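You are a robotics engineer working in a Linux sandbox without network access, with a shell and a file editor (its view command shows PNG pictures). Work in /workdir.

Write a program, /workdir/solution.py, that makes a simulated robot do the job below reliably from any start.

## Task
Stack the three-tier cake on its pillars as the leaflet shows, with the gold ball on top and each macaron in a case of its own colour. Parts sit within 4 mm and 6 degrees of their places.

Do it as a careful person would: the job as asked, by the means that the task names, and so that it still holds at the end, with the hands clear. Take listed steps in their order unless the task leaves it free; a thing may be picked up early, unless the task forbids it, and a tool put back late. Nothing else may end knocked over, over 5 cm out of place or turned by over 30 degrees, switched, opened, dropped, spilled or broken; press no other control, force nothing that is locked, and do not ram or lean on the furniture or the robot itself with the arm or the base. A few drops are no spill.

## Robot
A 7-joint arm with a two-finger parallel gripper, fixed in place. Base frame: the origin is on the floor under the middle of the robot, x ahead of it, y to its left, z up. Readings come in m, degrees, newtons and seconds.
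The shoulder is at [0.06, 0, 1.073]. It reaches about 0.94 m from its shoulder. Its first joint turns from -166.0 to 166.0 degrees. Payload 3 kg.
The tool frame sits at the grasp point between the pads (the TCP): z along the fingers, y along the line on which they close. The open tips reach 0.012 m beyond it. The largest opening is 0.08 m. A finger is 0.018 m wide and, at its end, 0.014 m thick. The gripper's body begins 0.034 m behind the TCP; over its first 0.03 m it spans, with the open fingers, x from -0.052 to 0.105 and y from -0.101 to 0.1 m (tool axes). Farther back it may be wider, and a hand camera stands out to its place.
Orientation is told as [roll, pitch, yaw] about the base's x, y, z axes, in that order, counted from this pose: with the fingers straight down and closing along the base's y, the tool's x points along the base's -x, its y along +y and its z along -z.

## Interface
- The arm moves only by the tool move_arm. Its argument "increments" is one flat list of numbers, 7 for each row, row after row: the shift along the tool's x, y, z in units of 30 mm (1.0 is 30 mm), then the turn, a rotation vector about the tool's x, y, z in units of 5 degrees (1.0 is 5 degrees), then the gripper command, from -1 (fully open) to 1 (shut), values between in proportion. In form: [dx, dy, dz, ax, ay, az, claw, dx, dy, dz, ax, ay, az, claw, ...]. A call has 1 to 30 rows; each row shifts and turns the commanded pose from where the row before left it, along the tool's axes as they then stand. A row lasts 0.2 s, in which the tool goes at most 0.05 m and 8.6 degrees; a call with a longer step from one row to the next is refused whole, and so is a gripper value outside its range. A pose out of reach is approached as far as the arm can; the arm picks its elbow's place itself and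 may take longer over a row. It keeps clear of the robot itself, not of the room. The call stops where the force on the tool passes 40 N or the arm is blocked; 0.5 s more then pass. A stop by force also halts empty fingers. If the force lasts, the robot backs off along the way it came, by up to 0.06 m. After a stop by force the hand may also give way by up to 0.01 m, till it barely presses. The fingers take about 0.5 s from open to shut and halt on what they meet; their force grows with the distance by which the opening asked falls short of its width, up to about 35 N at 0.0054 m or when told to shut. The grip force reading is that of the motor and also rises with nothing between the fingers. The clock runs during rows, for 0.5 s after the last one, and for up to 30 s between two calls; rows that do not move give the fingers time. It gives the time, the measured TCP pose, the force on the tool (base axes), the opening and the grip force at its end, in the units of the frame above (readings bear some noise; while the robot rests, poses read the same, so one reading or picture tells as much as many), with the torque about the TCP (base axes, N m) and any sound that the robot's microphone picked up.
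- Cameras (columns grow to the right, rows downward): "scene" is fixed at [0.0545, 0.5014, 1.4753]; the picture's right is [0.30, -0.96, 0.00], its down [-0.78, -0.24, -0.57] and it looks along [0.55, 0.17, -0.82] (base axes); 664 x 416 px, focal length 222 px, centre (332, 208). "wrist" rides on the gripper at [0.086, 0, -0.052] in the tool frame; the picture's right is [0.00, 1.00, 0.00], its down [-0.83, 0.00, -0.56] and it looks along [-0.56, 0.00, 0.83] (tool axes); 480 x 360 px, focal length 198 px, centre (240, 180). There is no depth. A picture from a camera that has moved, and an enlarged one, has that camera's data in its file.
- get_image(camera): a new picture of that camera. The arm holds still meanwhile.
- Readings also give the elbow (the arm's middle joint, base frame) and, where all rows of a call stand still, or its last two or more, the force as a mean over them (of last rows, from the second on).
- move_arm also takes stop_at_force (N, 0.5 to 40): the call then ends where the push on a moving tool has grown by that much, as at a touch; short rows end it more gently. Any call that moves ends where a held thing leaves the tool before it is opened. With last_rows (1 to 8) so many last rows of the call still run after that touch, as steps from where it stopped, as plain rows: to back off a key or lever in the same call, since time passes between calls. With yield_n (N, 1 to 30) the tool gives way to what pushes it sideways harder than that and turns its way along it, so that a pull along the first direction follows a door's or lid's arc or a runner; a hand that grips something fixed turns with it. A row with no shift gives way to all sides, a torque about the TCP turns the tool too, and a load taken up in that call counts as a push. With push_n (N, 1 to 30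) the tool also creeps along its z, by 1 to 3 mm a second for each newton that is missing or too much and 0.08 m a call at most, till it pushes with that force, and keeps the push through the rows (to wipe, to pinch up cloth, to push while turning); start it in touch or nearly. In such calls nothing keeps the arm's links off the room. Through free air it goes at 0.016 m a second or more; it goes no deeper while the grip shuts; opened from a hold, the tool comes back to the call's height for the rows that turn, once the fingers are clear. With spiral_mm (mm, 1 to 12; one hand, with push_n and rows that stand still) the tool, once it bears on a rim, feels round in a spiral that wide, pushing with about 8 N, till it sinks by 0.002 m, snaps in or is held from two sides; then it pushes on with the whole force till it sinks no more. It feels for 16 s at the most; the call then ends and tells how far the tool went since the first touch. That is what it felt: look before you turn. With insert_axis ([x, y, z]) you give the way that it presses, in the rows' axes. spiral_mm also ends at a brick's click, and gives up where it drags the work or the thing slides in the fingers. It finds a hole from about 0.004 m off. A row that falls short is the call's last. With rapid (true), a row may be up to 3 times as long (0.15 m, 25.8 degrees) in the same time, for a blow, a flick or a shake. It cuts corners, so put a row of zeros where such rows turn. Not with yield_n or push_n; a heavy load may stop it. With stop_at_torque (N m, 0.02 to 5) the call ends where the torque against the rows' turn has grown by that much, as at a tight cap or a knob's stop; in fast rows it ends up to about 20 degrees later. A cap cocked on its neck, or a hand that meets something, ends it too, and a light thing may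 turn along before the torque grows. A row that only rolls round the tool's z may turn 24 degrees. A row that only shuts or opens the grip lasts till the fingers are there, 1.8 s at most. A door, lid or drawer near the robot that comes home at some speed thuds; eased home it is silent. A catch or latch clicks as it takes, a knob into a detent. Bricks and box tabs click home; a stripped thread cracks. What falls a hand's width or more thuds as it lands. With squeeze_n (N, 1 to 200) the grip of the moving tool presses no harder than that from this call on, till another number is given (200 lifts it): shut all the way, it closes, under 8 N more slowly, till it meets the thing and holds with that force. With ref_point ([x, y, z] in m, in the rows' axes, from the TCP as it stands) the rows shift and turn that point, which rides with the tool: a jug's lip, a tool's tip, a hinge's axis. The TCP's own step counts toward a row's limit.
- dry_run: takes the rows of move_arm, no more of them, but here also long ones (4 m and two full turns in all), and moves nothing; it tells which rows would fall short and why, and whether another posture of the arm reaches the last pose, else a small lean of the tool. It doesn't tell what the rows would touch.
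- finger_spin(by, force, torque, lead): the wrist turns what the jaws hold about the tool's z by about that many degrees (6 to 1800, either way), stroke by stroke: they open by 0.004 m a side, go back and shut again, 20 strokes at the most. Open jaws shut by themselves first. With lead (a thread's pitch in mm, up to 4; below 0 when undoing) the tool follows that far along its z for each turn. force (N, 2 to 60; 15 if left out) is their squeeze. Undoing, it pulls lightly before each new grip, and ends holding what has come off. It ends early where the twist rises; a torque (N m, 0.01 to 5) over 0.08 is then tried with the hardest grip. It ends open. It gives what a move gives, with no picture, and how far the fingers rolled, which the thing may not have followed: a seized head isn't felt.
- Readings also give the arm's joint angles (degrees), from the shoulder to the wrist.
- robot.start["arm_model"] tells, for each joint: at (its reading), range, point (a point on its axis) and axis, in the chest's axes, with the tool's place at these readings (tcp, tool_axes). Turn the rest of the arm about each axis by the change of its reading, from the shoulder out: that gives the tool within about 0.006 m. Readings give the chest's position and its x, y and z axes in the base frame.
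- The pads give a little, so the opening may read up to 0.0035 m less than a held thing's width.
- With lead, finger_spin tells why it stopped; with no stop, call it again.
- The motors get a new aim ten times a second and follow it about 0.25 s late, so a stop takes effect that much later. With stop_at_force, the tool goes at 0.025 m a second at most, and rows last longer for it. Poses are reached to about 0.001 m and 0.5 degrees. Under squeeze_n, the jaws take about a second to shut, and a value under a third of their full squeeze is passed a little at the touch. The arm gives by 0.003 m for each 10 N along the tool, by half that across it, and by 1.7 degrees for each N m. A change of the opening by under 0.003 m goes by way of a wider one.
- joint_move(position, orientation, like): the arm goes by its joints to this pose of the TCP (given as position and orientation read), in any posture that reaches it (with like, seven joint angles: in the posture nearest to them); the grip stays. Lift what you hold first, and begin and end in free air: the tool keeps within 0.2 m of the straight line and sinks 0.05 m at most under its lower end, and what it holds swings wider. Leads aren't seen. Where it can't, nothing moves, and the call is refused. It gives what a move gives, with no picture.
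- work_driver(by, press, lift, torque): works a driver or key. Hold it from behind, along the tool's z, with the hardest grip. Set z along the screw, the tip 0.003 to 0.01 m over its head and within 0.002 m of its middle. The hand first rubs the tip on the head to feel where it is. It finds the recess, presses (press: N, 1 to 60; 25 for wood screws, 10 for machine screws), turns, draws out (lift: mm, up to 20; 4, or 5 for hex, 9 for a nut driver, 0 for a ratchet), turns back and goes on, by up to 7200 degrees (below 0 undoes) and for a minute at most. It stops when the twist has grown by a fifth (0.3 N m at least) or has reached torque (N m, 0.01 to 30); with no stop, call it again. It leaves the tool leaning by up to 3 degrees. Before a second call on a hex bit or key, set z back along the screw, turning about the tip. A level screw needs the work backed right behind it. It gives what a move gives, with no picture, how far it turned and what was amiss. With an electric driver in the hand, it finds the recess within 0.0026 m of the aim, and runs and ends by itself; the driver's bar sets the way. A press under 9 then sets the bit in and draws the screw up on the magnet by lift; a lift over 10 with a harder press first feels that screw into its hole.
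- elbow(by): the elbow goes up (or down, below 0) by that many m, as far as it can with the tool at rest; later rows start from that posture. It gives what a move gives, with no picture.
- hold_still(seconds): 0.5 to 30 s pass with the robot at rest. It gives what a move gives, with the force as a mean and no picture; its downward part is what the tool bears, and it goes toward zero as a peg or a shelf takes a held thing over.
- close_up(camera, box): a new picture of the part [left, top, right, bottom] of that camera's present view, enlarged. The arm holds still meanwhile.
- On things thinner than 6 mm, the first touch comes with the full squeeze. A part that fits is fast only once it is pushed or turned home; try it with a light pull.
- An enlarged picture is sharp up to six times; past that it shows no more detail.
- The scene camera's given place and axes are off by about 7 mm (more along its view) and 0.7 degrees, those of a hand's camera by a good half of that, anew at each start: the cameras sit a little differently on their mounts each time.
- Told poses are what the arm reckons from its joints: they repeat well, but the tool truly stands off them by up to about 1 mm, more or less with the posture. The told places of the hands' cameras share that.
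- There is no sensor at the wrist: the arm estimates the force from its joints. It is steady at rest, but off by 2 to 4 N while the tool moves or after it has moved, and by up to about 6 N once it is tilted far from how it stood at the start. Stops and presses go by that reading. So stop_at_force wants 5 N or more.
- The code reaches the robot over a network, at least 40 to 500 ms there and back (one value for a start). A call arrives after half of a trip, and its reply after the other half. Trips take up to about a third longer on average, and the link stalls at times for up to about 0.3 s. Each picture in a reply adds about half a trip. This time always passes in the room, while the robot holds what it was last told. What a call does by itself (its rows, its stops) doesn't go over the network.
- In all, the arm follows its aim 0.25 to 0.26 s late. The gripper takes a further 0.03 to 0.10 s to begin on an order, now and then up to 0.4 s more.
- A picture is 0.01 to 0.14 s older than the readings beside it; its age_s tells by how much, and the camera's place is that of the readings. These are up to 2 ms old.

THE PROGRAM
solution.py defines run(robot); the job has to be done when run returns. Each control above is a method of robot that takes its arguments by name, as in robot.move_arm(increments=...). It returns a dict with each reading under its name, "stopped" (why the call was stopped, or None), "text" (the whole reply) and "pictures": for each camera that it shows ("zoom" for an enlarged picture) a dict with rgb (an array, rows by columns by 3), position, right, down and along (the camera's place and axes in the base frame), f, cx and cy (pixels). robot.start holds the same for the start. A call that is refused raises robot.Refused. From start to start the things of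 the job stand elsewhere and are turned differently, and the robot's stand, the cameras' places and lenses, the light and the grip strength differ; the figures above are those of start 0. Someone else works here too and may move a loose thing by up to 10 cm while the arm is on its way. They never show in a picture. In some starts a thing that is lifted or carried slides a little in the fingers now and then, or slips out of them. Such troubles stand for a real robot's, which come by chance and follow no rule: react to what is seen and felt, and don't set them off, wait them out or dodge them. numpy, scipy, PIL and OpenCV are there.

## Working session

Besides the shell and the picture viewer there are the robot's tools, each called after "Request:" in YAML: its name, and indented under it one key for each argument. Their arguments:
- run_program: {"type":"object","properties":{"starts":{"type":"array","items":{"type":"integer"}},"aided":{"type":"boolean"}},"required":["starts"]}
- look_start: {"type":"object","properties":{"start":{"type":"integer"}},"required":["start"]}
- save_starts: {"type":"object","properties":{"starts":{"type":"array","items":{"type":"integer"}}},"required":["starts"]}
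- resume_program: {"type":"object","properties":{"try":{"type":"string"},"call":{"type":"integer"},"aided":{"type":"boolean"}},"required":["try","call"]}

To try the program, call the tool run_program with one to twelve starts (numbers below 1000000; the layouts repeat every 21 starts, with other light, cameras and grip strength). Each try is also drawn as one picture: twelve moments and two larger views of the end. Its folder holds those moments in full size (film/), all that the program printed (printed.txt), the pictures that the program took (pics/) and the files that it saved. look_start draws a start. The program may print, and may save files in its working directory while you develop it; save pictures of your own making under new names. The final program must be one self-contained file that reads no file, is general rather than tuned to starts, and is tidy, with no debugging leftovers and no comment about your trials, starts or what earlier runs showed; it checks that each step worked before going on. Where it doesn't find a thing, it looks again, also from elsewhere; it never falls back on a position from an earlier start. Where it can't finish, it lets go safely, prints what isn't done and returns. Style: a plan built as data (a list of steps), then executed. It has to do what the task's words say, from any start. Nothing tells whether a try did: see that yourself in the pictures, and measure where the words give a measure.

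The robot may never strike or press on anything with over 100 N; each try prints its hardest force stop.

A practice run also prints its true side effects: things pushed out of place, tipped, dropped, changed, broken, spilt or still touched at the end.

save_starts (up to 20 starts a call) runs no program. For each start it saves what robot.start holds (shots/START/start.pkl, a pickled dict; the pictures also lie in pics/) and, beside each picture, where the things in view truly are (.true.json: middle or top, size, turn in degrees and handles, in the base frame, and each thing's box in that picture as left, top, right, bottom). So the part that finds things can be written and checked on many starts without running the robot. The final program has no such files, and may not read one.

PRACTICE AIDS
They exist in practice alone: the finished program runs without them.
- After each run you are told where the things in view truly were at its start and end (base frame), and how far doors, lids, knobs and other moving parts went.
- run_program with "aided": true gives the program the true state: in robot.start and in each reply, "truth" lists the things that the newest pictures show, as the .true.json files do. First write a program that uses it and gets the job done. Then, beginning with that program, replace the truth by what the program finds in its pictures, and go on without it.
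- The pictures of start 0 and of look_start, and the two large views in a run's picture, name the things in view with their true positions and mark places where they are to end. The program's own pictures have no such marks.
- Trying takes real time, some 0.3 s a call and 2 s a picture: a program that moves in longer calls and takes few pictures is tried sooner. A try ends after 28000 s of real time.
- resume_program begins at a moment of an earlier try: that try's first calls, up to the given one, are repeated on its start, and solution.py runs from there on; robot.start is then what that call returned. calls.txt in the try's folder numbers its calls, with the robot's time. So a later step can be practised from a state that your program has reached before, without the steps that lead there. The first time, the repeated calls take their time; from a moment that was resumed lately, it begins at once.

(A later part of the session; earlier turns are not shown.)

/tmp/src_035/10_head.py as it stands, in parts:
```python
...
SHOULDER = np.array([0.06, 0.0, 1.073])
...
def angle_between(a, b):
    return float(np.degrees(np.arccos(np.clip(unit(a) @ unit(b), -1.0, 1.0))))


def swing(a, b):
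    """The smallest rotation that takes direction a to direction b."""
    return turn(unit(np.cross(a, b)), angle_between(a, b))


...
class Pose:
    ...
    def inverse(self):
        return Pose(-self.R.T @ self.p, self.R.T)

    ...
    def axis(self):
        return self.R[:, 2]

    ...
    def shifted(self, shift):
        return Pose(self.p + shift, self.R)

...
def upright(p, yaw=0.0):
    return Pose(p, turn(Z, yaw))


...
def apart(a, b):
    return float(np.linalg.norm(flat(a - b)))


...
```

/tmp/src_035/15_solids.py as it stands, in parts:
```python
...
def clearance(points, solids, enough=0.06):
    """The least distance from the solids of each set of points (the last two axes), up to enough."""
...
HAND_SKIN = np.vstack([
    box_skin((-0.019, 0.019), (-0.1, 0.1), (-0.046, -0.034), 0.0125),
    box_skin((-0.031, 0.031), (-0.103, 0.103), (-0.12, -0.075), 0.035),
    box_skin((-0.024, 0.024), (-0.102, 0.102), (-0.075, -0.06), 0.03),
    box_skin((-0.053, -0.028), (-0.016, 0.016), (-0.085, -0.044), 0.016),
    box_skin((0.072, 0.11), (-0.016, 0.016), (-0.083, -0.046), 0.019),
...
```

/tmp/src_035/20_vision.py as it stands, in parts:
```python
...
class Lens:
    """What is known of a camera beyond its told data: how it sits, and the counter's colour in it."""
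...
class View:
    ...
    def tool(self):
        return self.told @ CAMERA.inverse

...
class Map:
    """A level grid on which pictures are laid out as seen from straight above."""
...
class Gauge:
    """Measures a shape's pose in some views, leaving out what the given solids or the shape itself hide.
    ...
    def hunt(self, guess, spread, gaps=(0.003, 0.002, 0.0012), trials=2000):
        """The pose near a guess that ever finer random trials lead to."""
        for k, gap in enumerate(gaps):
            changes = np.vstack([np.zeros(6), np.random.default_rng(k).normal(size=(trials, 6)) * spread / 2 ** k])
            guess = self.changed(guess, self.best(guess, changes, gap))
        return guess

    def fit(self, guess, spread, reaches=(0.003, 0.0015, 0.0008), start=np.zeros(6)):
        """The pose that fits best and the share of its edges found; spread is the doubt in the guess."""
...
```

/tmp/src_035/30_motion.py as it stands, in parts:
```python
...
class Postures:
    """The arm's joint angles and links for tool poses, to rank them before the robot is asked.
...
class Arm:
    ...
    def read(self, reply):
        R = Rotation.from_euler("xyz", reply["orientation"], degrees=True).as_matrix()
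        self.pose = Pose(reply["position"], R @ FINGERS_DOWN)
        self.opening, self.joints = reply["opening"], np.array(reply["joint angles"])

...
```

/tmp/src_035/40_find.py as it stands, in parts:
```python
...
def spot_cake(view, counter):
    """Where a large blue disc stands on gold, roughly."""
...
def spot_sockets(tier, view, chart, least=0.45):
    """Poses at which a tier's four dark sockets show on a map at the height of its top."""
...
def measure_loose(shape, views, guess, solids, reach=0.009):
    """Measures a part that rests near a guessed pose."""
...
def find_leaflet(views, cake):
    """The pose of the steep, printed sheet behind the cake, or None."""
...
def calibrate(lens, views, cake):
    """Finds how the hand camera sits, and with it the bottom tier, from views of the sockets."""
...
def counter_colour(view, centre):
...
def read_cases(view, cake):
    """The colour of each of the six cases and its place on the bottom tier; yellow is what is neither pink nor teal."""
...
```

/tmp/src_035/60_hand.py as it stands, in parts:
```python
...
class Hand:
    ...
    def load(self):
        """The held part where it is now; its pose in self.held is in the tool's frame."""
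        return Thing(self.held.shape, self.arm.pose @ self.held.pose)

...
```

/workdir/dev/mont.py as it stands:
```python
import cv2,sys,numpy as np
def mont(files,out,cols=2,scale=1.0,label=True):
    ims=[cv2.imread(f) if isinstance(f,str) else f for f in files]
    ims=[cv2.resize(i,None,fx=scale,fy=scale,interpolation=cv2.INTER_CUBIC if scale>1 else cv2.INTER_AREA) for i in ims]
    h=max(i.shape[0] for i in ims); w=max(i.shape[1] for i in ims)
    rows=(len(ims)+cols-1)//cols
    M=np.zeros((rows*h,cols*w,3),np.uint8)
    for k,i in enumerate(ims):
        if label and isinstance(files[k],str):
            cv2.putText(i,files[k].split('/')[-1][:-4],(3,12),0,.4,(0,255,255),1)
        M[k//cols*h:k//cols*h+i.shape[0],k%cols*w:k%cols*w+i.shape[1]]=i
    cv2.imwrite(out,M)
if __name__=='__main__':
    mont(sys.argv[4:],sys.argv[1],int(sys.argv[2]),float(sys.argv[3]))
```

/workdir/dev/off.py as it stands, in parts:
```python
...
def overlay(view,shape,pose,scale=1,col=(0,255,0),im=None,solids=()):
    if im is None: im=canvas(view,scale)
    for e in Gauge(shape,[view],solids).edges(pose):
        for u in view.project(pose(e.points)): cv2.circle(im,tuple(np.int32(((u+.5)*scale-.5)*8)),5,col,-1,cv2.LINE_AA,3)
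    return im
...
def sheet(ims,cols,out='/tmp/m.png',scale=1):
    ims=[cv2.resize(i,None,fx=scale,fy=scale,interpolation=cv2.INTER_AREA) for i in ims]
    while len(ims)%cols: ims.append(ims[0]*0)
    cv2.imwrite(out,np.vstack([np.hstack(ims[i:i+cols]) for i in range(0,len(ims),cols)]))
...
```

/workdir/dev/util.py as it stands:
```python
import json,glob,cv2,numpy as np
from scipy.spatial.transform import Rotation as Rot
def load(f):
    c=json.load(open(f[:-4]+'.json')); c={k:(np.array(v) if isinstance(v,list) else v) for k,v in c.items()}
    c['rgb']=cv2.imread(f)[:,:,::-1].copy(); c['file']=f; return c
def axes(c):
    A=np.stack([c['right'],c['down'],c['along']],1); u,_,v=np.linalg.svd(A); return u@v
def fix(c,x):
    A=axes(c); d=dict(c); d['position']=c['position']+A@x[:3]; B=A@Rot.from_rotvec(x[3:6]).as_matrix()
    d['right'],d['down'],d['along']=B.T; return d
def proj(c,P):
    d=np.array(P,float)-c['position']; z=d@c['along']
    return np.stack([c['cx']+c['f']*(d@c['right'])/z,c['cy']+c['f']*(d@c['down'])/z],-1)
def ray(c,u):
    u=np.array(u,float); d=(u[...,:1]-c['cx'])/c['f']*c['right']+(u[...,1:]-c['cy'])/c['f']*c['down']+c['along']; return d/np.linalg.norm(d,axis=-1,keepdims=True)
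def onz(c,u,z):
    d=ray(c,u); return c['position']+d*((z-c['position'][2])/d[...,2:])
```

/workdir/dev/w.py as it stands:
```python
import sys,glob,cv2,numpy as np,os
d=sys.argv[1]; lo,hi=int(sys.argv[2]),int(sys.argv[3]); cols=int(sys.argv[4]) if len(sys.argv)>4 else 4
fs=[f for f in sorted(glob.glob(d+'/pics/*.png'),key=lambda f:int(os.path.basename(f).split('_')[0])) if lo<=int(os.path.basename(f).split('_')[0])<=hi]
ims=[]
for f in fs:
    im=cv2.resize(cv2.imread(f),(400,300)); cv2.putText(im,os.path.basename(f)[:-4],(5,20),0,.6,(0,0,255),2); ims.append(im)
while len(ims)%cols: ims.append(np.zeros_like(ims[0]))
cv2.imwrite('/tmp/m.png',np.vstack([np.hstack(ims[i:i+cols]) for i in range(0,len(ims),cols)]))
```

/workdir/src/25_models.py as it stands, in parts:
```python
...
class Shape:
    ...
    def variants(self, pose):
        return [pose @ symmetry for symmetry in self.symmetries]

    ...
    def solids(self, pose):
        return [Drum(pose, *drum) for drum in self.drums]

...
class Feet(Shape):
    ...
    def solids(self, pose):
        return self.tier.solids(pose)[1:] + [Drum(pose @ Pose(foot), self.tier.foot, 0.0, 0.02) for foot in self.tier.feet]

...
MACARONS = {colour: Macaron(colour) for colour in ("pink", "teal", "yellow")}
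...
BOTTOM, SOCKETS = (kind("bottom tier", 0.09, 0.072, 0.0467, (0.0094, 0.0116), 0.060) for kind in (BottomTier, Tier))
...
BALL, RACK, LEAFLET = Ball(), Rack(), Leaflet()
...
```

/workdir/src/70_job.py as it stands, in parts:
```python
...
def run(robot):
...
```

View /tmp/m.png

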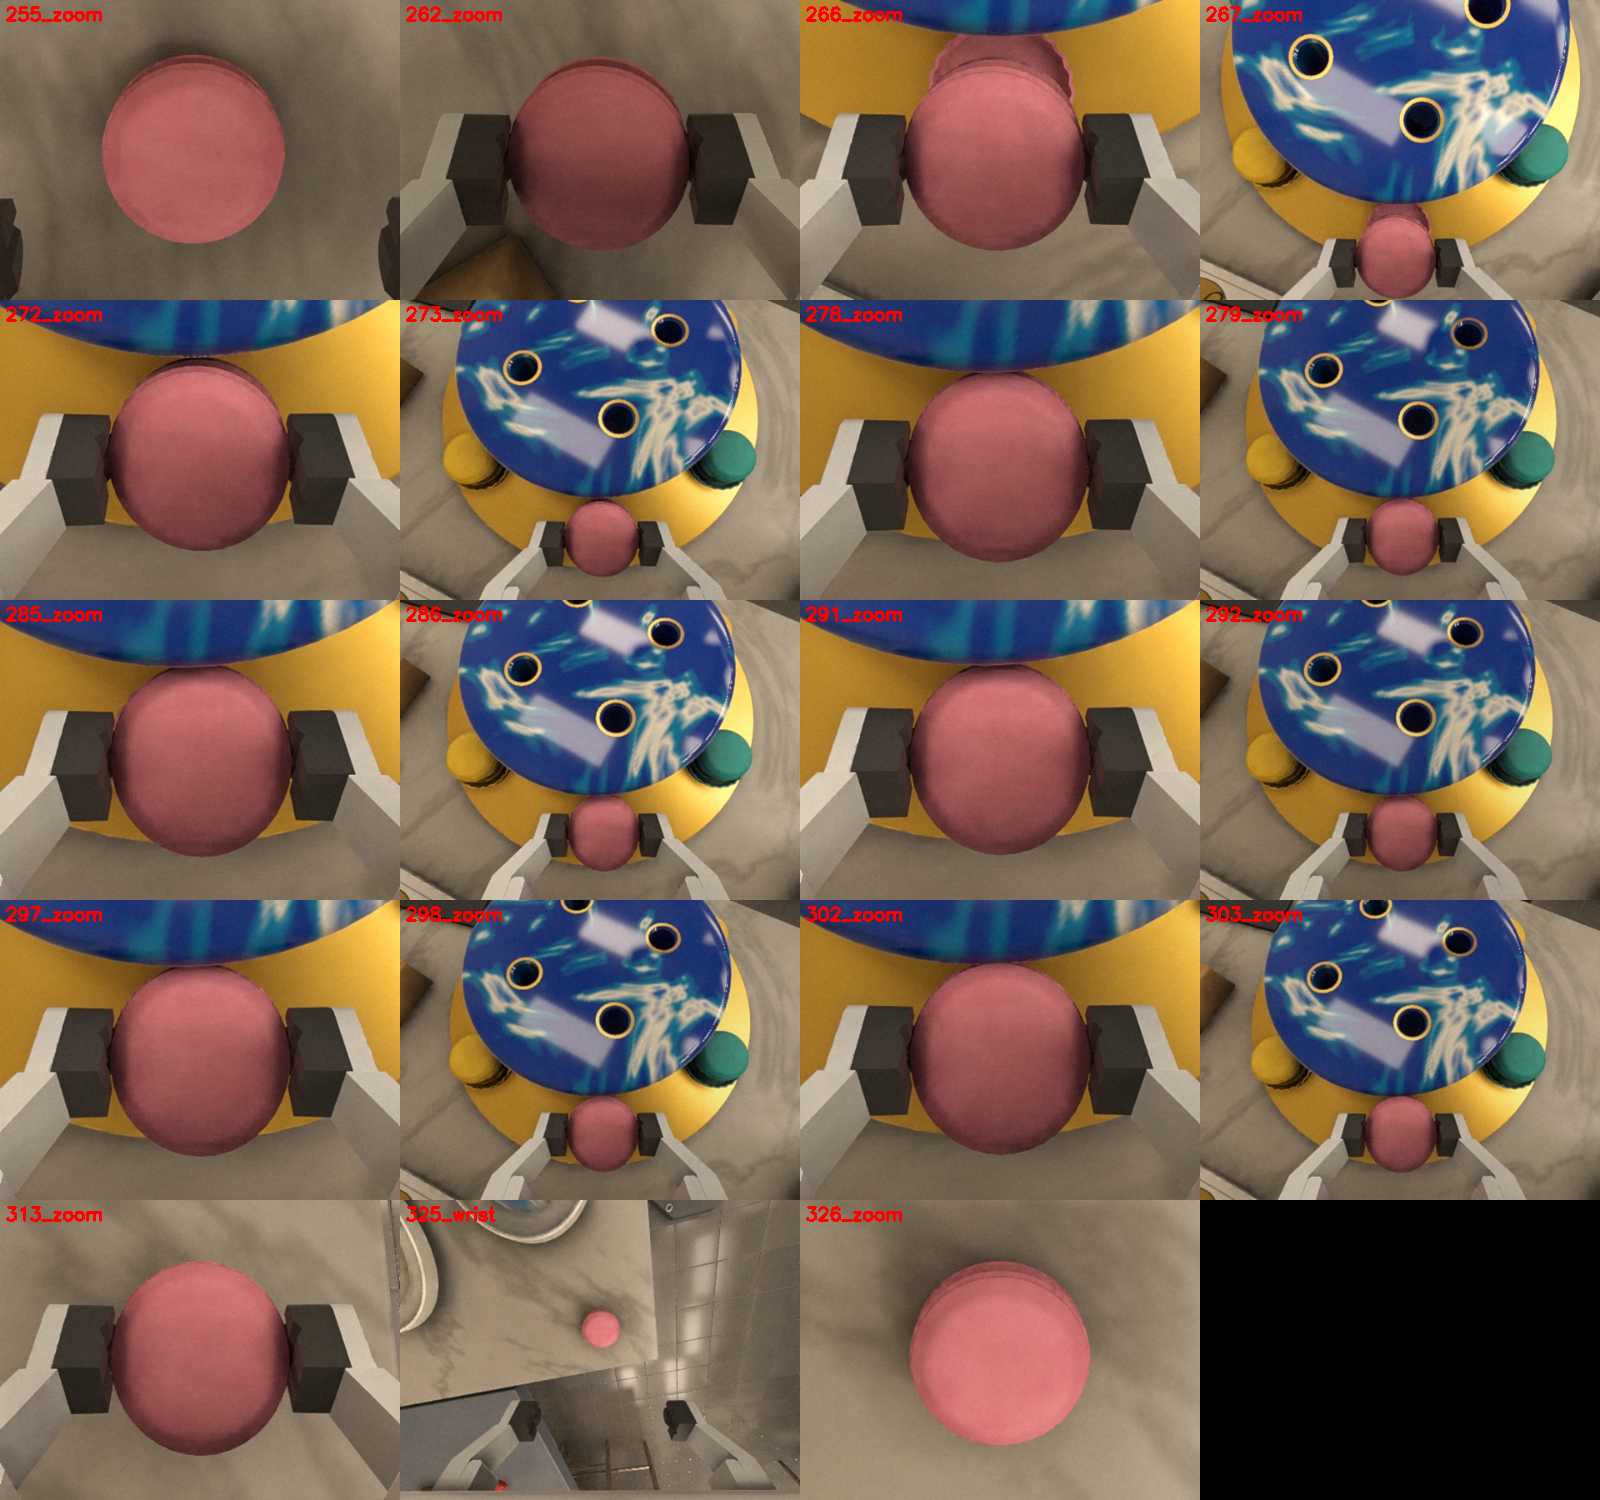

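```bash
cd /workdir; cat dev/off.py | head -60; cat runs/035_start112/pics/266_zoom.json; python3 - <<'EOF'
import json,glob,numpy as np,os
np.set_printoptions(precision=1,suppress=True)
for f in sorted(glob.glob('runs/035_start112/pics/*.json'),key=lambda f:int(os.path.basename(f).split('_')[0])):
    n=int(os.path.basename(f).split('_')[0])
    if 249<=n<=345:
        j=json.load(open(f)); print(n,{k:(np.array(v)*1e3 if k in('position',) else np.round(np.degrees(np.arccos(-v[2])),1)) for k,v in j.items() if k in('position','along')})
EOF
```

```text
import sys,glob,json,time,pickle; sys.path.insert(0,'/workdir/dev')
for f in sorted(glob.glob('/workdir/src/[1-8]*.py')): exec(compile(open(f).read(),f,'exec'))
import util
from mont import mont
np.set_printoptions(precision=4,suppress=True,linewidth=170)
def truth0(s): return json.load(open(f'/workdir/shots/{s}/pics/000_scene.true.json'))['things']
def canvas(view,scale=1): return cv2.resize(np.uint8(view.rgb[:,:,::-1]),None,fx=scale,fy=scale,interpolation=cv2.INTER_CUBIC)
def overlay(view,shape,pose,scale=1,col=(0,255,0),im=None,solids=()):
    if im is None: im=canvas(view,scale)
    for e in Gauge(shape,[view],solids).edges(pose):
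        for u in view.project(pose(e.points)): cv2.circle(im,tuple(np.int32(((u+.5)*scale-.5)*8)),5,col,-1,cv2.LINE_AA,3)
    return im
def survey_views(s):
    cal=pickle.load(open('/workdir/dev/cals.pkl','rb'))[s]
    lens=Lens(cal[2]); lens.mount=Pose(cal[0],cal[1])
    fs=sorted(glob.glob(f'/workdir/runs/009_start{s}/pics/*.png'))
    V=[View(util.load(f),lens,.08) for f in fs[1:]]
    return V,upright(cal[3],cal[4])

SHAPES={s.name:s for s in [*MACARONS.values(),LONG,SHORT,BOTTOM,MIDDLE,TOP,BALL,RACK]}
class Rec:
    def __init__(s,d):
        s.d=d; r=pickle.load(open(d+'/rec.pkl','rb')); s.items=r['items']; s.truth=r['truth']; s.start=r.get('start')
        s.files=[f for f in sorted(glob.glob(d+'/pics/*.png'),key=lambda f:int(f.split('/')[-1].split('_')[0])) if not f.split('/')[-1].startswith('000')]
    def lens(s,snap):
        l=Lens(snap['white']); l.mount=Pose(*snap['mount']); return l
    def view(s,n,snap,opening=None): return View(util.load(s.files[n]),s.lens(snap),snap['opening'] if opening is None else opening)
    def un(s,x,snap):
        if isinstance(x,list): return [s.un(y,snap) for y in x]
        if isinstance(x,tuple):
            if x[0]=='view': return s.view(x[1],snap,x[2])
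            if x[0]=='pose': return Pose(*x[1])
            if x[0]=='thing': return Thing(SHAPES[x[1]],Pose(*x[2]))
            if x[0]=='shape': return SHAPES[x[1]]
        return x
    def scene(s,snap):
        sc=Scene.__new__(Scene); sc.counter=snap['counter']; sc.fixtures=[]; sc.covered=[]
        for k,d in snap['fixtures']:
            f=globals()[k].__new__(globals()[k]); f.__dict__.update(d)
            if k=='Block': f.corners=Pose(f.centre,f.axes)(box_skin(*zip(-f.half,f.half),1.0)); sc.fixtures.append(f)
        sc.scene_camera=Drum(Pose([0,3,3]),.05,0,.1); sc.cases=snap.get('cases') or next((i['result'] for i in s.items if i['name']=='survey' and 'result' in i),[])
        for g in ('built','racked','loose'): setattr(sc,g,[Thing(SHAPES[n],Pose(*p)) for n,p in snap[g]])
        sc.front,sc.side=(snap.get(k) and Pose(*snap[k]) for k in ('front','side'))
        return sc
    def true(s,n,shape,near):
        T=[t for t in s.truth[n] if t['name']==shape.name.replace('gold ','chocolate ')]
        return min(T,key=lambda t:np.linalg.norm(np.array(t['centre'])-near)) if T else None
def sheet(ims,cols,out='/tmp/m.png',scale=1):
    ims=[cv2.resize(i,None,fx=scale,fy=scale,interpolation=cv2.INTER_AREA) for i in ims]
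    while len(ims)%cols: ims.append(ims[0]*0)
    cv2.imwrite(out,np.vstack([np.hstack(ims[i:i+cols]) for i in range(0,len(ims),cols)]))
np.set_printoptions(precision=0,suppress=True)
class RB:
    def __init__(s,st): s.start=st
def mk(R,sn,s):
    job=Job(RB(pickle.load(open(f'shots/{s}/start.pkl','rb')))); job.scene=job.hand.scene=R.scene(sn)
    job.arm.aim=Pose(*sn['aim']); job.arm.pose=Pose(*sn['pose']); job.arm.opening=sn['opening']
    if sn['held']: job.hand.held=Thing(SHAPES[sn['held'][0][0]],Pose(*sn['held'][0][1]))
    job.hand.lens=R.lens(sn)
    return job
{"position": [0.4499, 0.4727, 0.9115], "right": [-0.9636, 0.2664, -0.024], "down": [0.2656, 0.9636, 0.0316], "along": [0.0315, 0.0241, -0.9992], "f": 536.2, "cx": 225.1, "cy": -27.1, "age_s": 0.022}249 {'position': array([910.7, 207.3, 936.1]), 'along': np.float64(14.4)}
250 {'position': array([910.7, 207.3, 936.2]), 'along': np.float64(14.4)}
255 {'position': array([939.5, 226.9, 901.7]), 'along': np.float64(5.4)}
262 {'position': array([936.2, 217.4, 898.9]), 'along': np.float64(5.6)}
266 {'position': array([449.9, 472.7, 911.5]), 'along': np.float64(2.3)}
267 {'position': array([450. , 472.7, 911.6]), 'along': np.float64(2.3)}
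272 {'position': array([451.2, 488. , 907.3]), 'along': np.float64(9.2)}
273 {'position': array([451.2, 488. , 907.1]), 'along': np.float64(9.2)}
278 {'position': array([450.3, 486.7, 907.2]), 'along': np.float64(9.5)}
279 {'position': array([450.2, 486.7, 907.2]), 'along': np.float64(9.5)}
285 {'position': array([447.8, 487. , 905.2]), 'along': np.float64(10.5)}
286 {'position': array([447.8, 487. , 905.4]), 'along': np.float64(10.5)}
291 {'position': array([449. , 485.9, 904.7]), 'along': np.float64(10.5)}
292 {'position': array([449. , 485.9, 904.8]), 'along': np.float64(10.5)}
297 {'position': array([447.9, 486.1, 907.6]), 'along': np.float64(11.0)}
298 {'position': array([447.9, 486.1, 907.7]), 'along': np.float64(11.0)}
302 {'position': array([447.1, 486.5, 910.3]), 'along': np.float64(11.4)}
303 {'position': array([447.1, 486.5, 910.4]), 'along': np.float64(11.4)}
313 {'position': array([ 43. , 596.5, 892.2]), 'along': np.float64(12.6)}
325 {'position': array([ 61.7, 564. , 929. ]), 'along': np.float64(25.8)}
326 {'position': array([ 61.6, 564. , 929. ]), 'along': np.float64(25.8)}
330 {'position': array([ 48.8, 550.3, 891.4]), 'along': np.float64(15.1)}
340 {'position': array([188.9, 554.3, 888.6]), 'along': np.float64(12.6)}
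343 {'position': array([447. , 457. , 900.6]), 'along': np.float64(12.7)}
344 {'position': array([447.1, 457. , 900.7]), 'along': np.float64(12.7)}
```

```bash
cd /workdir; cat src/20_vision.py
```

```text
# ------------------------------------------------------------------------------------------ vision

TINTS = {"pink": (-19.0, 0.12, 19.0), "teal": (182.0, 0.22, 22.0), "yellow": (48.0, 0.24, 13.0),
         "gold": (44.0, 0.24, 24.0), "blue": (232.0, 0.3, 30.0), "wood": (32.0, 0.11, 14.0)}
UNSEEN = 0.2


def slid_image(image, offset, border=cv2.BORDER_CONSTANT):
    """Gives each pixel the value found at an offset from it."""
    shift = np.float32([[1, 0, -offset[0]], [0, 1, -offset[1]]])
    return cv2.warpAffine(np.float32(image), shift, image.shape[1::-1], borderMode=border)


class Lens:
    """What is known of a camera beyond its told data: how it sits, and the counter's colour in it."""

    def __init__(self, white):
        self.mount, self.white = Pose(), np.array(white, np.float32)


class View:
    def __init__(self, picture, lens, opening=None):
        left, _, right = np.linalg.svd(np.column_stack([picture[k] for k in ("right", "down", "along")]))
        self.told, self.lens, self.opening = Pose(picture["position"], left @ right), lens, opening
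        self.f, self.centre = picture["f"], np.array([picture["cx"], picture["cy"]]) - 0.5
        self.rgb = np.asarray(picture["rgb"], np.float32)
        self.size = np.array(self.rgb.shape[1::-1])
        self.channels = {}

    @property
    def pose(self):
        return self.told @ self.lens.mount

    @property
    def tool(self):
        return self.told @ CAMERA.inverse

    def project(self, points):
        local = self.pose.inverse(points)
        return self.centre + self.f * local[..., :2] / np.maximum(local[..., 2:], 1e-3)

    def ray(self, pixels):
        xy = (np.asarray(pixels) - self.centre) / self.f
        return unit(np.concatenate([xy, np.ones_like(xy[..., :1])], axis=-1) @ self.pose.R.T)

    def pixel_size(self, point):
        return max(float(self.pose.inverse(point)[2]), 0.01) / self.f

    def channel(self, name):
        if name not in self.channels:
            self.channels[name] = self.work_out(name).astype(np.float32)
        return self.channels[name]

    def work_out(self, name):
        if name == "free":
            return self.clear_of_hand()
        colour = self.rgb / self.lens.white
        r, g, b = np.moveaxis(colour / (colour.sum(axis=2, keepdims=True) + 0.15), 2, 0)
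        if name == "light":
            return np.log(colour.mean(axis=2) + 0.12)
        if name == "faint":
            return 4 * self.channel("light")
        if name == "warm":
            return (colour[..., 0] - colour[..., 2]) / 2
        if name == "colour":
            return np.dstack([self.channel("light"), 3 * (r - g), 3 * (g - b)])
        u, v = r - (g + b) / 2, 0.866 * (g - b)
        if name == "white":
            return np.clip(4 * self.channel("light") + 0.4, 0, 1) * np.exp(-(np.hypot(u, v) / 0.08) ** 4)
        hue, fullness, spread = TINTS[name]
        off = wrap(np.degrees(np.arctan2(v, u)) - hue) / spread
        share = np.hypot(u, v) / fullness
        return np.minimum(share, 1.0) * np.exp(-off ** 4 - (share / 2.8) ** 8)

    def standing_out(self, width, slim):
        """How much bars or patches of a width in pixels differ from what lies on both sides of them."""
        colour, contrasts = cv2.GaussianBlur(self.channel("colour"), (0, 0), width / 7), []
        for way in circle(0.8 * width, 0.0, 16)[:8]:
            a, b = (colour - slid_image(colour, side * way, cv2.BORDER_REPLICATE) for side in (-1, 1))
            contrasts.append(np.sqrt(np.maximum(np.sum(a * b, axis=2), 0)))
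        return np.tanh(np.sort(contrasts, axis=0)[-1 if slim else 2] / 0.25)

    def clear_of_hand(self):
        mask = np.ones(self.rgb.shape[:2], np.uint8)
        if self.opening is not None:
            pieces = [[(x, side * (self.opening / 2 + y), z) for x in (-0.011, 0.011) for z, inner, outer in pair
                       for y in (inner + 0.0005, outer + 0.0015)]
                      for pair in zip(FINGER_PROFILE, FINGER_PROFILE[1:]) for side in (-1, 1)]
            pieces.append(list(itertools.product((-0.02, 0.021), (-0.1, 0.1), (-0.033, -0.06))))
            for piece in pieces:
                cv2.fillConvexPoly(mask, cv2.convexHull(np.int32(self.project(self.tool(piece)))), 0)
        return mask

    def sample(self, name, pixels, border=cv2.BORDER_REPLICATE):
        grid = np.float32(pixels).reshape(len(pixels), -1, 2)
        values = cv2.remap(self.channel(name), grid, None, cv2.INTER_LINEAR, borderMode=border)
        return values.reshape(pixels.shape[:-1] + values.shape[2:])

    def shows(self, pixels):
        return self.sample("free", pixels, cv2.BORDER_CONSTANT) > 0.99


class Map:
    """A level grid on which pictures are laid out as seen from straight above."""

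    def __init__(self, centre, half, step):
        self.step = step
        ticks = np.arange(-half, half + step / 2, step)
        self.points = np.dstack([*np.meshgrid(ticks, ticks), np.zeros((len(ticks),) * 2)]) + centre

    def draw(self, view, channel):
        """A channel of a view, and where the view shows the grid at all."""
        pixels = view.project(self.points)
        return view.sample(channel, pixels), view.shows(pixels).astype(np.float32)

    def ring(self, inner, outer):
        """A kernel that averages over a ring."""
        reach = int(outer / self.step) + 2
        r = np.hypot(*np.mgrid[-reach:reach + 1, -reach:reach + 1]) * self.step
        kernel = np.clip(np.minimum(r - inner if inner else 1.0, outer - r) / self.step + 0.5, 0, 1)
        return np.float32(kernel / kernel.sum())

    def mean(self, image, inner, outer):
        return cv2.filter2D(np.float32(image), -1, self.ring(inner, outer), borderType=cv2.BORDER_CONSTANT)

    def bar(self, image, yaw, length, width):
        """Averages over a rectangle."""
        ticks = span(np.hypot(length, width) / 2 + self.step, self.step)
        along, across, _ = np.moveaxis(np.abs(np.dstack(np.meshgrid(ticks, ticks, [0.0])) @ turn(Z, yaw)), 2, 0)
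        kernel = np.clip(np.minimum(length / 2 - along, width / 2 - across) / self.step + 0.5, 0, 1)
        return cv2.filter2D(np.float32(image), -1, np.float32(kernel / kernel.sum()), borderType=cv2.BORDER_CONSTANT)

    def peaks(self, scores, least, spacing, most):
        """The best places in a stack of scores, each with the number of its layer."""
        score, found = np.max(scores, axis=0), []
        while len(found) < most and score.max() > least:
            row, column = np.unravel_index(score.argmax(), score.shape)
            found.append((self.points[row, column], int(np.argmax([layer[row, column] for layer in scores]))))
            cv2.circle(score, (int(column), int(row)), int(spacing / self.step), -1.0, -1)
        return found


@dataclass
class Edge:
    """Points of a model's edge in one view; the channel falls along the normals, or is colour and just changes."""
    view: View
    points: np.ndarray
    normals: np.ndarray
    channel: str

    def where(self, keep):
        return Edge(self.view, self.points[keep], self.normals[keep], self.channel)


def revolved(profile, count=60):
    return np.vstack([circle(radius, z, count) for radius, z in profile])


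def outline_edge(view, pose, body, channel, count=90):
    """The outline of a convex body."""
    pixels = view.project(pose(body))
    order = cv2.convexHull(np.float32(pixels), returnPoints=False)[:, 0]
    order = np.append(order, order[0])
    sides = np.diff(pixels[order], axis=0)
    marks = np.concatenate([[0.0], np.cumsum(np.linalg.norm(sides, axis=1))])
    places = (np.arange(count) + 0.5) / count * marks[-1]
    points = np.column_stack([np.interp(places, marks, body[order, k]) for k in range(3)])
    return Edge(view, points, unit(sides[np.searchsorted(marks, places) - 1][:, ::-1] * [1, -1]), channel)


def circle_edge(view, pose, centre, radius, channel, falls=1, count=48):
    """A circle round a model's upright; the channel falls outward (1) or inward (-1)."""
    out = circle(1.0, 0.0, count)
    points = centre + radius * out
    pixels = view.project(pose(points))
    normals = unit((view.project(pose(points + 1e-4 * np.cross(Z, out))) - pixels)[:, ::-1] * [1, -1])
    sign = np.sign(np.sum(normals * (view.project(pose(points + 1e-4 * out)) - pixels), axis=1))
    return Edge(view, points, falls * sign[:, None] * normals, channel)


def step_across(edge, pixels, gap):
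    """How strongly the picture changes across an edge, for any number of placings of it."""
    before, after = (edge.view.sample(edge.channel, pixels + side * gap * edge.normals) for side in (-1, 1))
    return np.linalg.norm(before - after, axis=-1) if edge.channel == "colour" else before - after


def trace(edge, pose, reach):
    """Looks across an edge for where the picture has it: the pixels found and their weights."""
    view, size = edge.view, edge.view.pixel_size(pose(edge.points).mean(axis=0))
    pixels = view.project(pose(edge.points))
    span = max(reach / size, 2.5)
    ticks = np.arange(-int(2 * span) - 6, int(2 * span) + 7) / 2
    lines = pixels[:, None] + ticks[:, None] * edge.normals[:, None]
    along = (edge.normals[:, ::-1] * [1, -1])[:, None]
    profile = sum(view.sample(edge.channel, lines + k * along) for k in (-2, -1, 0, 1, 2)) / 5
    slope = -2 * gaussian_filter1d(profile, 2.4, axis=1, order=1, mode="nearest")
    slope = np.linalg.norm(slope, axis=2) if edge.channel == "colour" else slope
    peaked = (slope >= np.roll(slope, 1, axis=1)) & (slope >= np.roll(slope, -1, axis=1)) & (np.abs(ticks) <= span)
    worth = np.sqrt(np.maximum(slope, 0)) * np.exp(-0.5 * (ticks / span) ** 2) * peaked
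    best, rows = np.clip(worth.argmax(axis=1), 1, len(ticks) - 2), np.arange(len(pixels))
    a, b, c = (slope[rows, best + k] for k in (-1, 0, 1))
    offsets = ticks[best] + np.clip(0.25 * (a - c) / np.minimum(a - 2 * b + c, -1e-9), -0.25, 0.25)
    found = pixels + offsets[:, None] * edge.normals
    weights = np.clip((b - 0.004) / 0.03, 0, 1) * (worth.max(axis=1) > 0) * view.shows(found)
    return found, weights, size


def misses(pose, traces):
    """Weighted distances, in millimetres, between a model's edges and those traced."""
    return np.concatenate([1e3 * size * np.sqrt(weights)
                           * np.sum((edge.view.project(pose(edge.points)) - found) * edge.normals, axis=1)
                           for edge, (found, weights, size) in traces])


class Gauge:
    """Measures a shape's pose in some views, leaving out what the given solids or the shape itself hide.

    Changes of pose are shifts (mm) and turns (degrees) along a frame's axes, about a pivot on the shape.
    """

    def __init__(self, shape, views, solids=(), frame=np.eye(3), pivot=None):
        self.shape, self.views, self.solids, self.frame = shape, views, list(solids), frame
        self.pivot = shape.middle if pivot is None else pivot

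    def changed(self, pose, change):
        return pose.turned(turn(self.frame @ change[3:]), pose(self.pivot)).shifted(self.frame @ change[:3] / 1e3)

    def edges(self, pose):
        solids, edges = self.solids + self.shape.solids(pose), []
        for edge in (edge for view in self.views for edge in self.shape.edges(view, pose) if len(edge.points)):
            points = pose(edge.points)
            edges.append(edge.where(edge.view.shows(edge.view.project(points)) & ~hidden(points, edge.view.pose.p, solids)))
        return [edge for edge in edges if len(edge.points)]

    def contrast(self, pose, gap=0.0015):
        return sum(np.tanh(step_across(edge, edge.view.project(pose(edge.points)),
                                       max(gap / edge.view.pixel_size(pose.p), 1.0)) / 0.35).sum() for edge in self.edges(pose))

    def tint(self, pose):
        """How much of what shows of the shape has its colour, in the view in which that is least."""
        points, shares = pose(self.shape.flesh), []
        for view in self.views:
            pixels = view.project(points)
            seen = view.shows(pixels) & ~hidden(points, view.pose.p, self.solids, 0.002)
            shares += [np.mean(view.sample(self.shape.colour, pixels)[seen] > 0.3)] if seen.mean() > 0.15 else []
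        return min(shares, default=0.0)

    def placings(self, pose, points, changes):
        """Where points of the shape come to lie after each of many changes."""
        turns = Rotation.from_rotvec(np.radians(changes[:, 3:] @ self.frame.T)).as_matrix()
        pivot = pose(self.pivot)
        return (pose(points) - pivot) @ turns.transpose(0, 2, 1) + (pivot + changes[:, :3] @ self.frame.T / 1e3)[:, None]

    def best(self, guess, changes, gap):
        """The change at which the edges meet the most contrast."""
        score = np.zeros(len(changes))
        for edge in self.edges(guess):
            edge = edge.where(slice(None, None, 2))
            pixels = edge.view.project(self.placings(guess, edge.points, changes))
            steps = step_across(edge, pixels, max(gap / edge.view.pixel_size(guess(self.shape.middle)), 1.0))
            score += np.sum(np.tanh(steps / 0.35) * edge.view.shows(pixels), axis=1)
        return changes[score.argmax()]

    def search(self, guess, ranges, gap):
        return self.best(guess, np.array(list(itertools.product(*ranges)), float), gap)

    def hunt(self, guess, spread, gaps=(0.003, 0.002, 0.0012), trials=2000):
        """The pose near a guess that ever finer random trials lead to."""
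        for k, gap in enumerate(gaps):
            changes = np.vstack([np.zeros(6), np.random.default_rng(k).normal(size=(trials, 6)) * spread / 2 ** k])
            guess = self.changed(guess, self.best(guess, changes, gap))
        return guess

    def fit(self, guess, spread, reaches=(0.003, 0.0015, 0.0008), start=np.zeros(6)):
        """The pose that fits best and the share of its edges found; spread is the doubt in the guess."""
        spread, change = np.array(spread, float), np.array(start, float)
        free = spread > 0

        def pose_of(values):
            change[free] = values
            return self.changed(guess, change)

        pose = pose_of(change[free])
        for reach in reaches:
            traces = [(edge, trace(edge, pose, reach)) for edge in self.edges(pose)]
            if sum(len(edge.points) for edge, _ in traces) < 20:
                return pose, 0.0
            near = 1e3 * max(0.25 * reach, 0.5 * min(size for _, (_, _, size) in traces))

            def residuals(values):
                d = misses(pose_of(values), traces) / near
                return np.concatenate([0.6 * np.sign(d) * np.sqrt(np.log1p(d * d)), values / spread[free]])

            pose = pose_of(least_squares(residuals, change[free], max_nfev=12).x)
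        met = [(weights > 0.15) & (np.abs(misses(pose, [(edge, (found, 1.0, size))])) < max(1e3 * size, 0.7))
               for edge, (found, weights, size) in traces]
        return pose, float(np.concatenate(met).mean())
```

```bash
cd /workdir; ls runs/035_start112/pics | grep png | head -24 | tr '\n' ' '; cat > dev/r112.py <<'EOF'
exec(open('/workdir/dev/off.py').read())
import os
np.set_printoptions(precision=1,suppress=True)
d='runs/035_start112'
F={int(os.path.basename(f).split('_')[0]):f for f in glob.glob(d+'/pics/*.png') if 'scene' not in f}
N=sorted(F)
lens=Lens(np.median(util.load(F[0])['rgb'].reshape(-1,3),axis=0))
V=lambda n,o=.08:View(util.load(F[n]),lens,o)
v=V(N[1]); c=spot_cake(v,.74)[0]; lens.white=counter_colour(v,c); v=V(N[2])
p=spot_sockets(BOTTOM,v,Map(c+BOTTOM.height*Z,.12,.001),.25)[0]
cake=max(BOTTOM.variants(p),key=lambda q:apart(q(X),SHOULDER))
z=[n for n in N[3:11] if 'zoom' in F[n]]
cake=calibrate(lens,[V(n) for n in z],cake); print(cake.p*1e3,cake.yaw,lens.mount.p*1e3)
cases=read_cases(V(N[2]),cake)
w=[n for n in N[3:20] if 'wrist' in F[n]][:7]
leaf=find_leaflet([V(n) for n in w],cake); print('leaf',leaf.p*1e3,leaf.R)
pickle.dump((lens.white,lens.mount.p,lens.mount.R,cake.p,cake.R,cases,leaf.p,leaf.R),open('/tmp/c112.pkl','wb'))
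EOF
OMP_NUM_THREADS=1 python3 dev/r112.py
```

```text
000_scene.png 000_wrist.png 005_wrist.png 006_zoom.png 009_zoom.png 013_zoom.png 016_zoom.png 020_zoom.png 023_zoom.png 027_zoom.png 030_zoom.png 035_zoom.png 039_wrist.png 042_wrist.png 046_wrist.png 049_wrist.png 053_wrist.png 056_wrist.png 061_wrist.png 065_wrist.png 066_zoom.png 071_zoom.png 082_zoom.png 087_zoom.png [431.6 402.1 740.7] 89.69227412475466 [-1.9 -0.5 -4.1]
leaf [519.3 596.8 740.7] [[ 0.8  0.3 -0.6]
 [-0.6  0.4 -0.7]
 [ 0.   0.9  0.5]]
```

```bash
cd /workdir; cat > dev/r112b.py <<'EOF'
exec(open('/workdir/dev/off.py').read())
import os
np.set_printoptions(precision=1,suppress=True)
d='runs/035_start112'
F={int(os.path.basename(f).split('_')[0]):f for f in glob.glob(d+'/pics/*.png') if 'scene' not in f}
wh,mp,mR,cp,cR,cases,lp,lR=pickle.load(open('/tmp/c112.pkl','rb'))
lens=Lens(wh); lens.mount=Pose(mp,mR); cake=Pose(cp,cR); leaf=Pose(lp,lR)
V=lambda n,o=.08:View(util.load(F[n]),lens,o)
sh=MACARONS['pink']
pose,s=measure_loose(sh,[V(250)],upright([.891,.217,.7407]),[]); print(pose.p*1e3,pose.lean,s)
pose,s=measure_loose(sh,[V(250),V(255,.058)],pose,[],.0045); print(pose.p*1e3,pose.lean,s)
v=V(262,.04); ims=[]
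held=v.tool.inverse@pose.shifted(.045*Z)
seat=cake@Pose(cases[5][1]); print('seat',seat.p*1e3)
for n in (262,266,272,278,285,291,297,302,313):
    v=V(n,.04); guess=v.tool@held
    g=Gauge(sh,[v],frame=v.tool.R,pivot=held.inverse.p)
    p,s=g.fit(guess,sh.play); q,t=g.fit(g.hunt(guess,sh.slides),sh.play)
    a=v.tool.inverse@p; b=v.tool.inverse@q
    print(n,'fit',round(s,2),a(sh.middle)*1e3,round(np.degrees(np.arcsin(a.axis[0])),1),'slid',round(t,2),b(sh.middle)*1e3,round(np.degrees(np.arcsin(b.axis[0])),1),end=' ')
    if t>s+.03: p=q
    held=v.tool.inverse@p; goal=seat@Pose([0,0,0],swing(p.axis,Z)@p.R if False else np.eye(3))
    low=v.tool.shifted(-.046*Z)
    print('world',p(sh.middle)*1e3,round(p.lean,1),'hand lean',round(angle_between(v.tool.axis,-Z)),'leaf room',round(1e3*clearance(low(HAND_SKIN),LEAFLET.solids(leaf))[()],1),round(1e3*(clearance(Postures([low]).links,LEAFLET.solids(leaf),.2)[0]-.06),1))
    ims.append(overlay(v,sh,p))
for n in (267,273,279,286,292,298,303,344):
    v=V(n,.04); p,s=Gauge(BOTTOM,[v]).fit(cake,(2.5,2.5,.5,.2,.2,1)); print(n,(p.p-cake.p)*1e3,round(s,2))
sheet(ims,3)
EOF
OMP_NUM_THREADS=1 python3 dev/r112b.py
```

```text
[891.4 215.8 742.4] 0.3237160181623682 1.0
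[891.7 217.3 741.8] 5.480351538280616 0.9942857142857143
seat [462.6 515.2 752.7]
262 fit 0.99 [-4.5  0.1 10.3] 32.1 slid 0.97 [-4.5  0.1 10.4] 34.4 world [891.3 215.2 798.7] 3.4 hand lean 32 leaf room 60.0 140.0
266 fit 0.96 [-6.2  0.2 11. ] 32.7 slid 0.94 [-6.2  0.1 10.7] 28.0 world [463.9 514.6 809. ] 1.1 hand lean 32 leaf room 26.5 44.6
272 fit 1.0 [-4.7  0.1 10.4] 33.5 slid 1.0 [-5.   0.2 10.8] 49.2 world [458.9 510.  799.7] 10.0 hand lean 43 leaf room -5.4 4.9
278 fit 1.0 [-5.6 -0.1  9.9] 37.1 slid 1.0 [-5.8 -0.2  9.8] 35.2 world [458.6 509.1 799.2] 7.2 hand lean 44 leaf room -4.4 5.6
285 fit 0.97 [-5.5 -0.2  9.1] 40.5 slid 1.0 [-5.6 -0.1  9.3] 45.6 world [455.8 507.9 797.5] 5.6 hand lean 45 leaf room -5.7 3.5
291 fit 1.0 [-5.9 -0.1  9. ] 44.3 slid 0.96 [-6.1 -0.1  9.1] 43.5 world [457.3 507.  796.7] 4.2 hand lean 45 leaf room -5.8 2.9
297 fit 1.0 [-6.2 -0.   8.8] 46.0 slid 1.0 [-6.7  0.   8.7] 57.0 world [456.2 506.7 799.4] 4.1 hand lean 45 leaf room -4.4 3.9
302 fit 1.0 [-6.1 -0.   8.7] 46.3 slid 0.94 [-6.5  0.   8.8] 50.1 world [456.2 506.2 802.2] 3.6 hand lean 45 leaf room -2.9 4.9
313 fit 1.0 [-6.4 -0.   8.3] 48.2 slid 1.0 [-6.7 -0.   8.3] 52.1 world [ 31.3 612.4 783.7] 3.9 hand lean 47 leaf room 60.0 140.0
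267 [-0.4 -0.1  0. ] 0.8
273 [-0.4 -0.3 -0.2] 0.88
279 [-0.3 -0.3 -0.3] 0.88
286 [-0.8 -1.6 -0.1] 0.89
292 [-0.7 -2.4 -0.3] 0.87
298 [-0.9 -2.8 -0.2] 0.88
303 [-0.8 -3.1 -0.2] 0.85
344 [-1.6 -4.6 -0.8] 0.87
```

View /tmp/m.png

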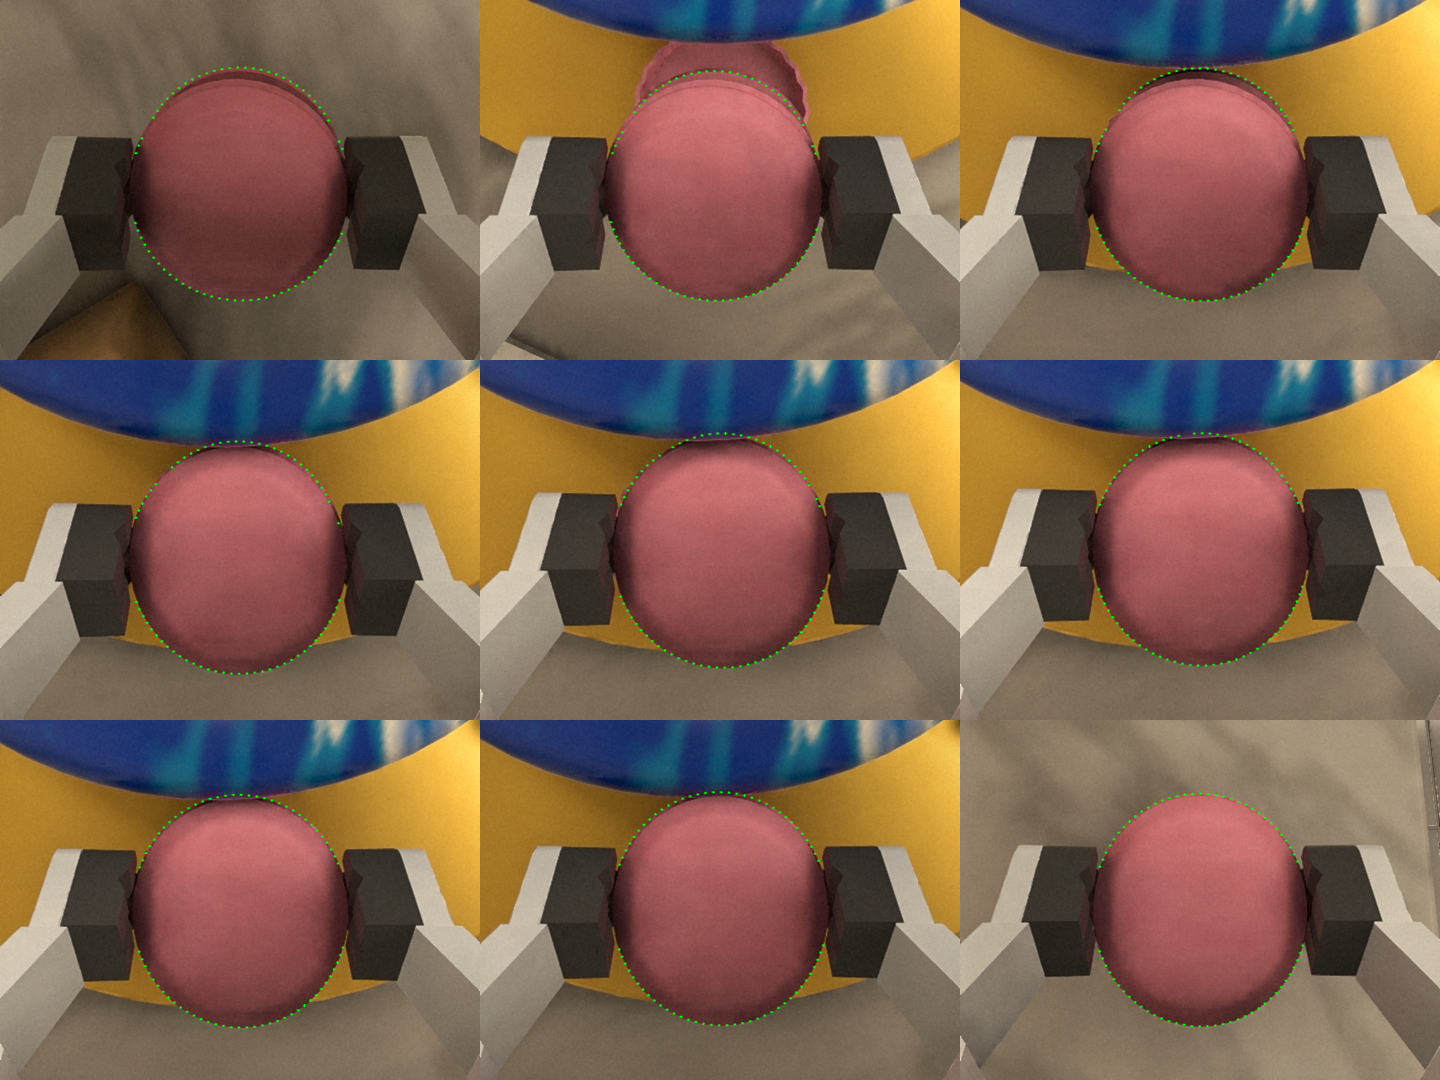

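View /workdir/runs/035_start112/film/06_402s.png

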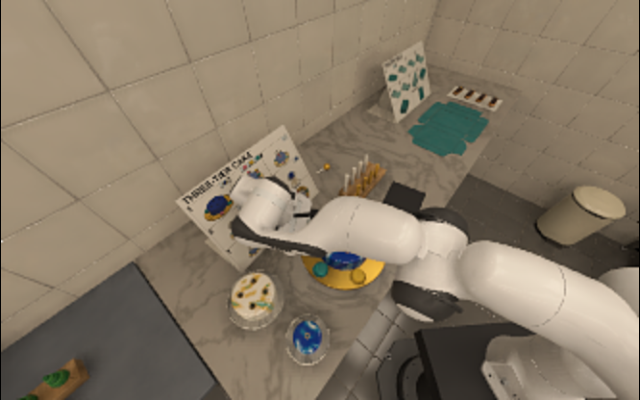

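```bash
cd /workdir; ls runs/035_start112/pics | grep png | sort -n | tail -42 | tr '\n' ' '; python3 - <<'EOF'
import glob,os,subprocess
N=sorted(int(os.path.basename(f).split('_')[0]) for f in glob.glob('/workdir/runs/035_start112/pics/*.png'))
subprocess.run(['python3','dev/w.py','runs/035_start112',str(N[-30]),str(N[-1]),'5'])
EOF
```

```text
739_zoom.png 742_zoom.png 746_zoom.png 750_wrist.png 761_wrist.png 762_zoom.png 765_zoom.png 768_zoom.png 773_zoom.png 777_wrist.png 786_zoom.png 789_zoom.png 790_zoom.png 799_zoom.png 802_zoom.png 805_wrist.png 806_zoom.png 812_zoom.png 820_zoom.png 821_wrist.png 825_wrist.png 836_wrist.png 837_zoom.png 841_zoom.png 848_zoom.png 851_wrist.png 855_wrist.png 856_zoom.png 861_wrist.png 862_zoom.png 867_wrist.png 868_zoom.png 876_wrist.png 887_wrist.png 888_zoom.png 892_zoom.png 899_zoom.png 903_wrist.png 906_wrist.png 907_zoom.png 920_zoom.png 923_zoom.png 
```

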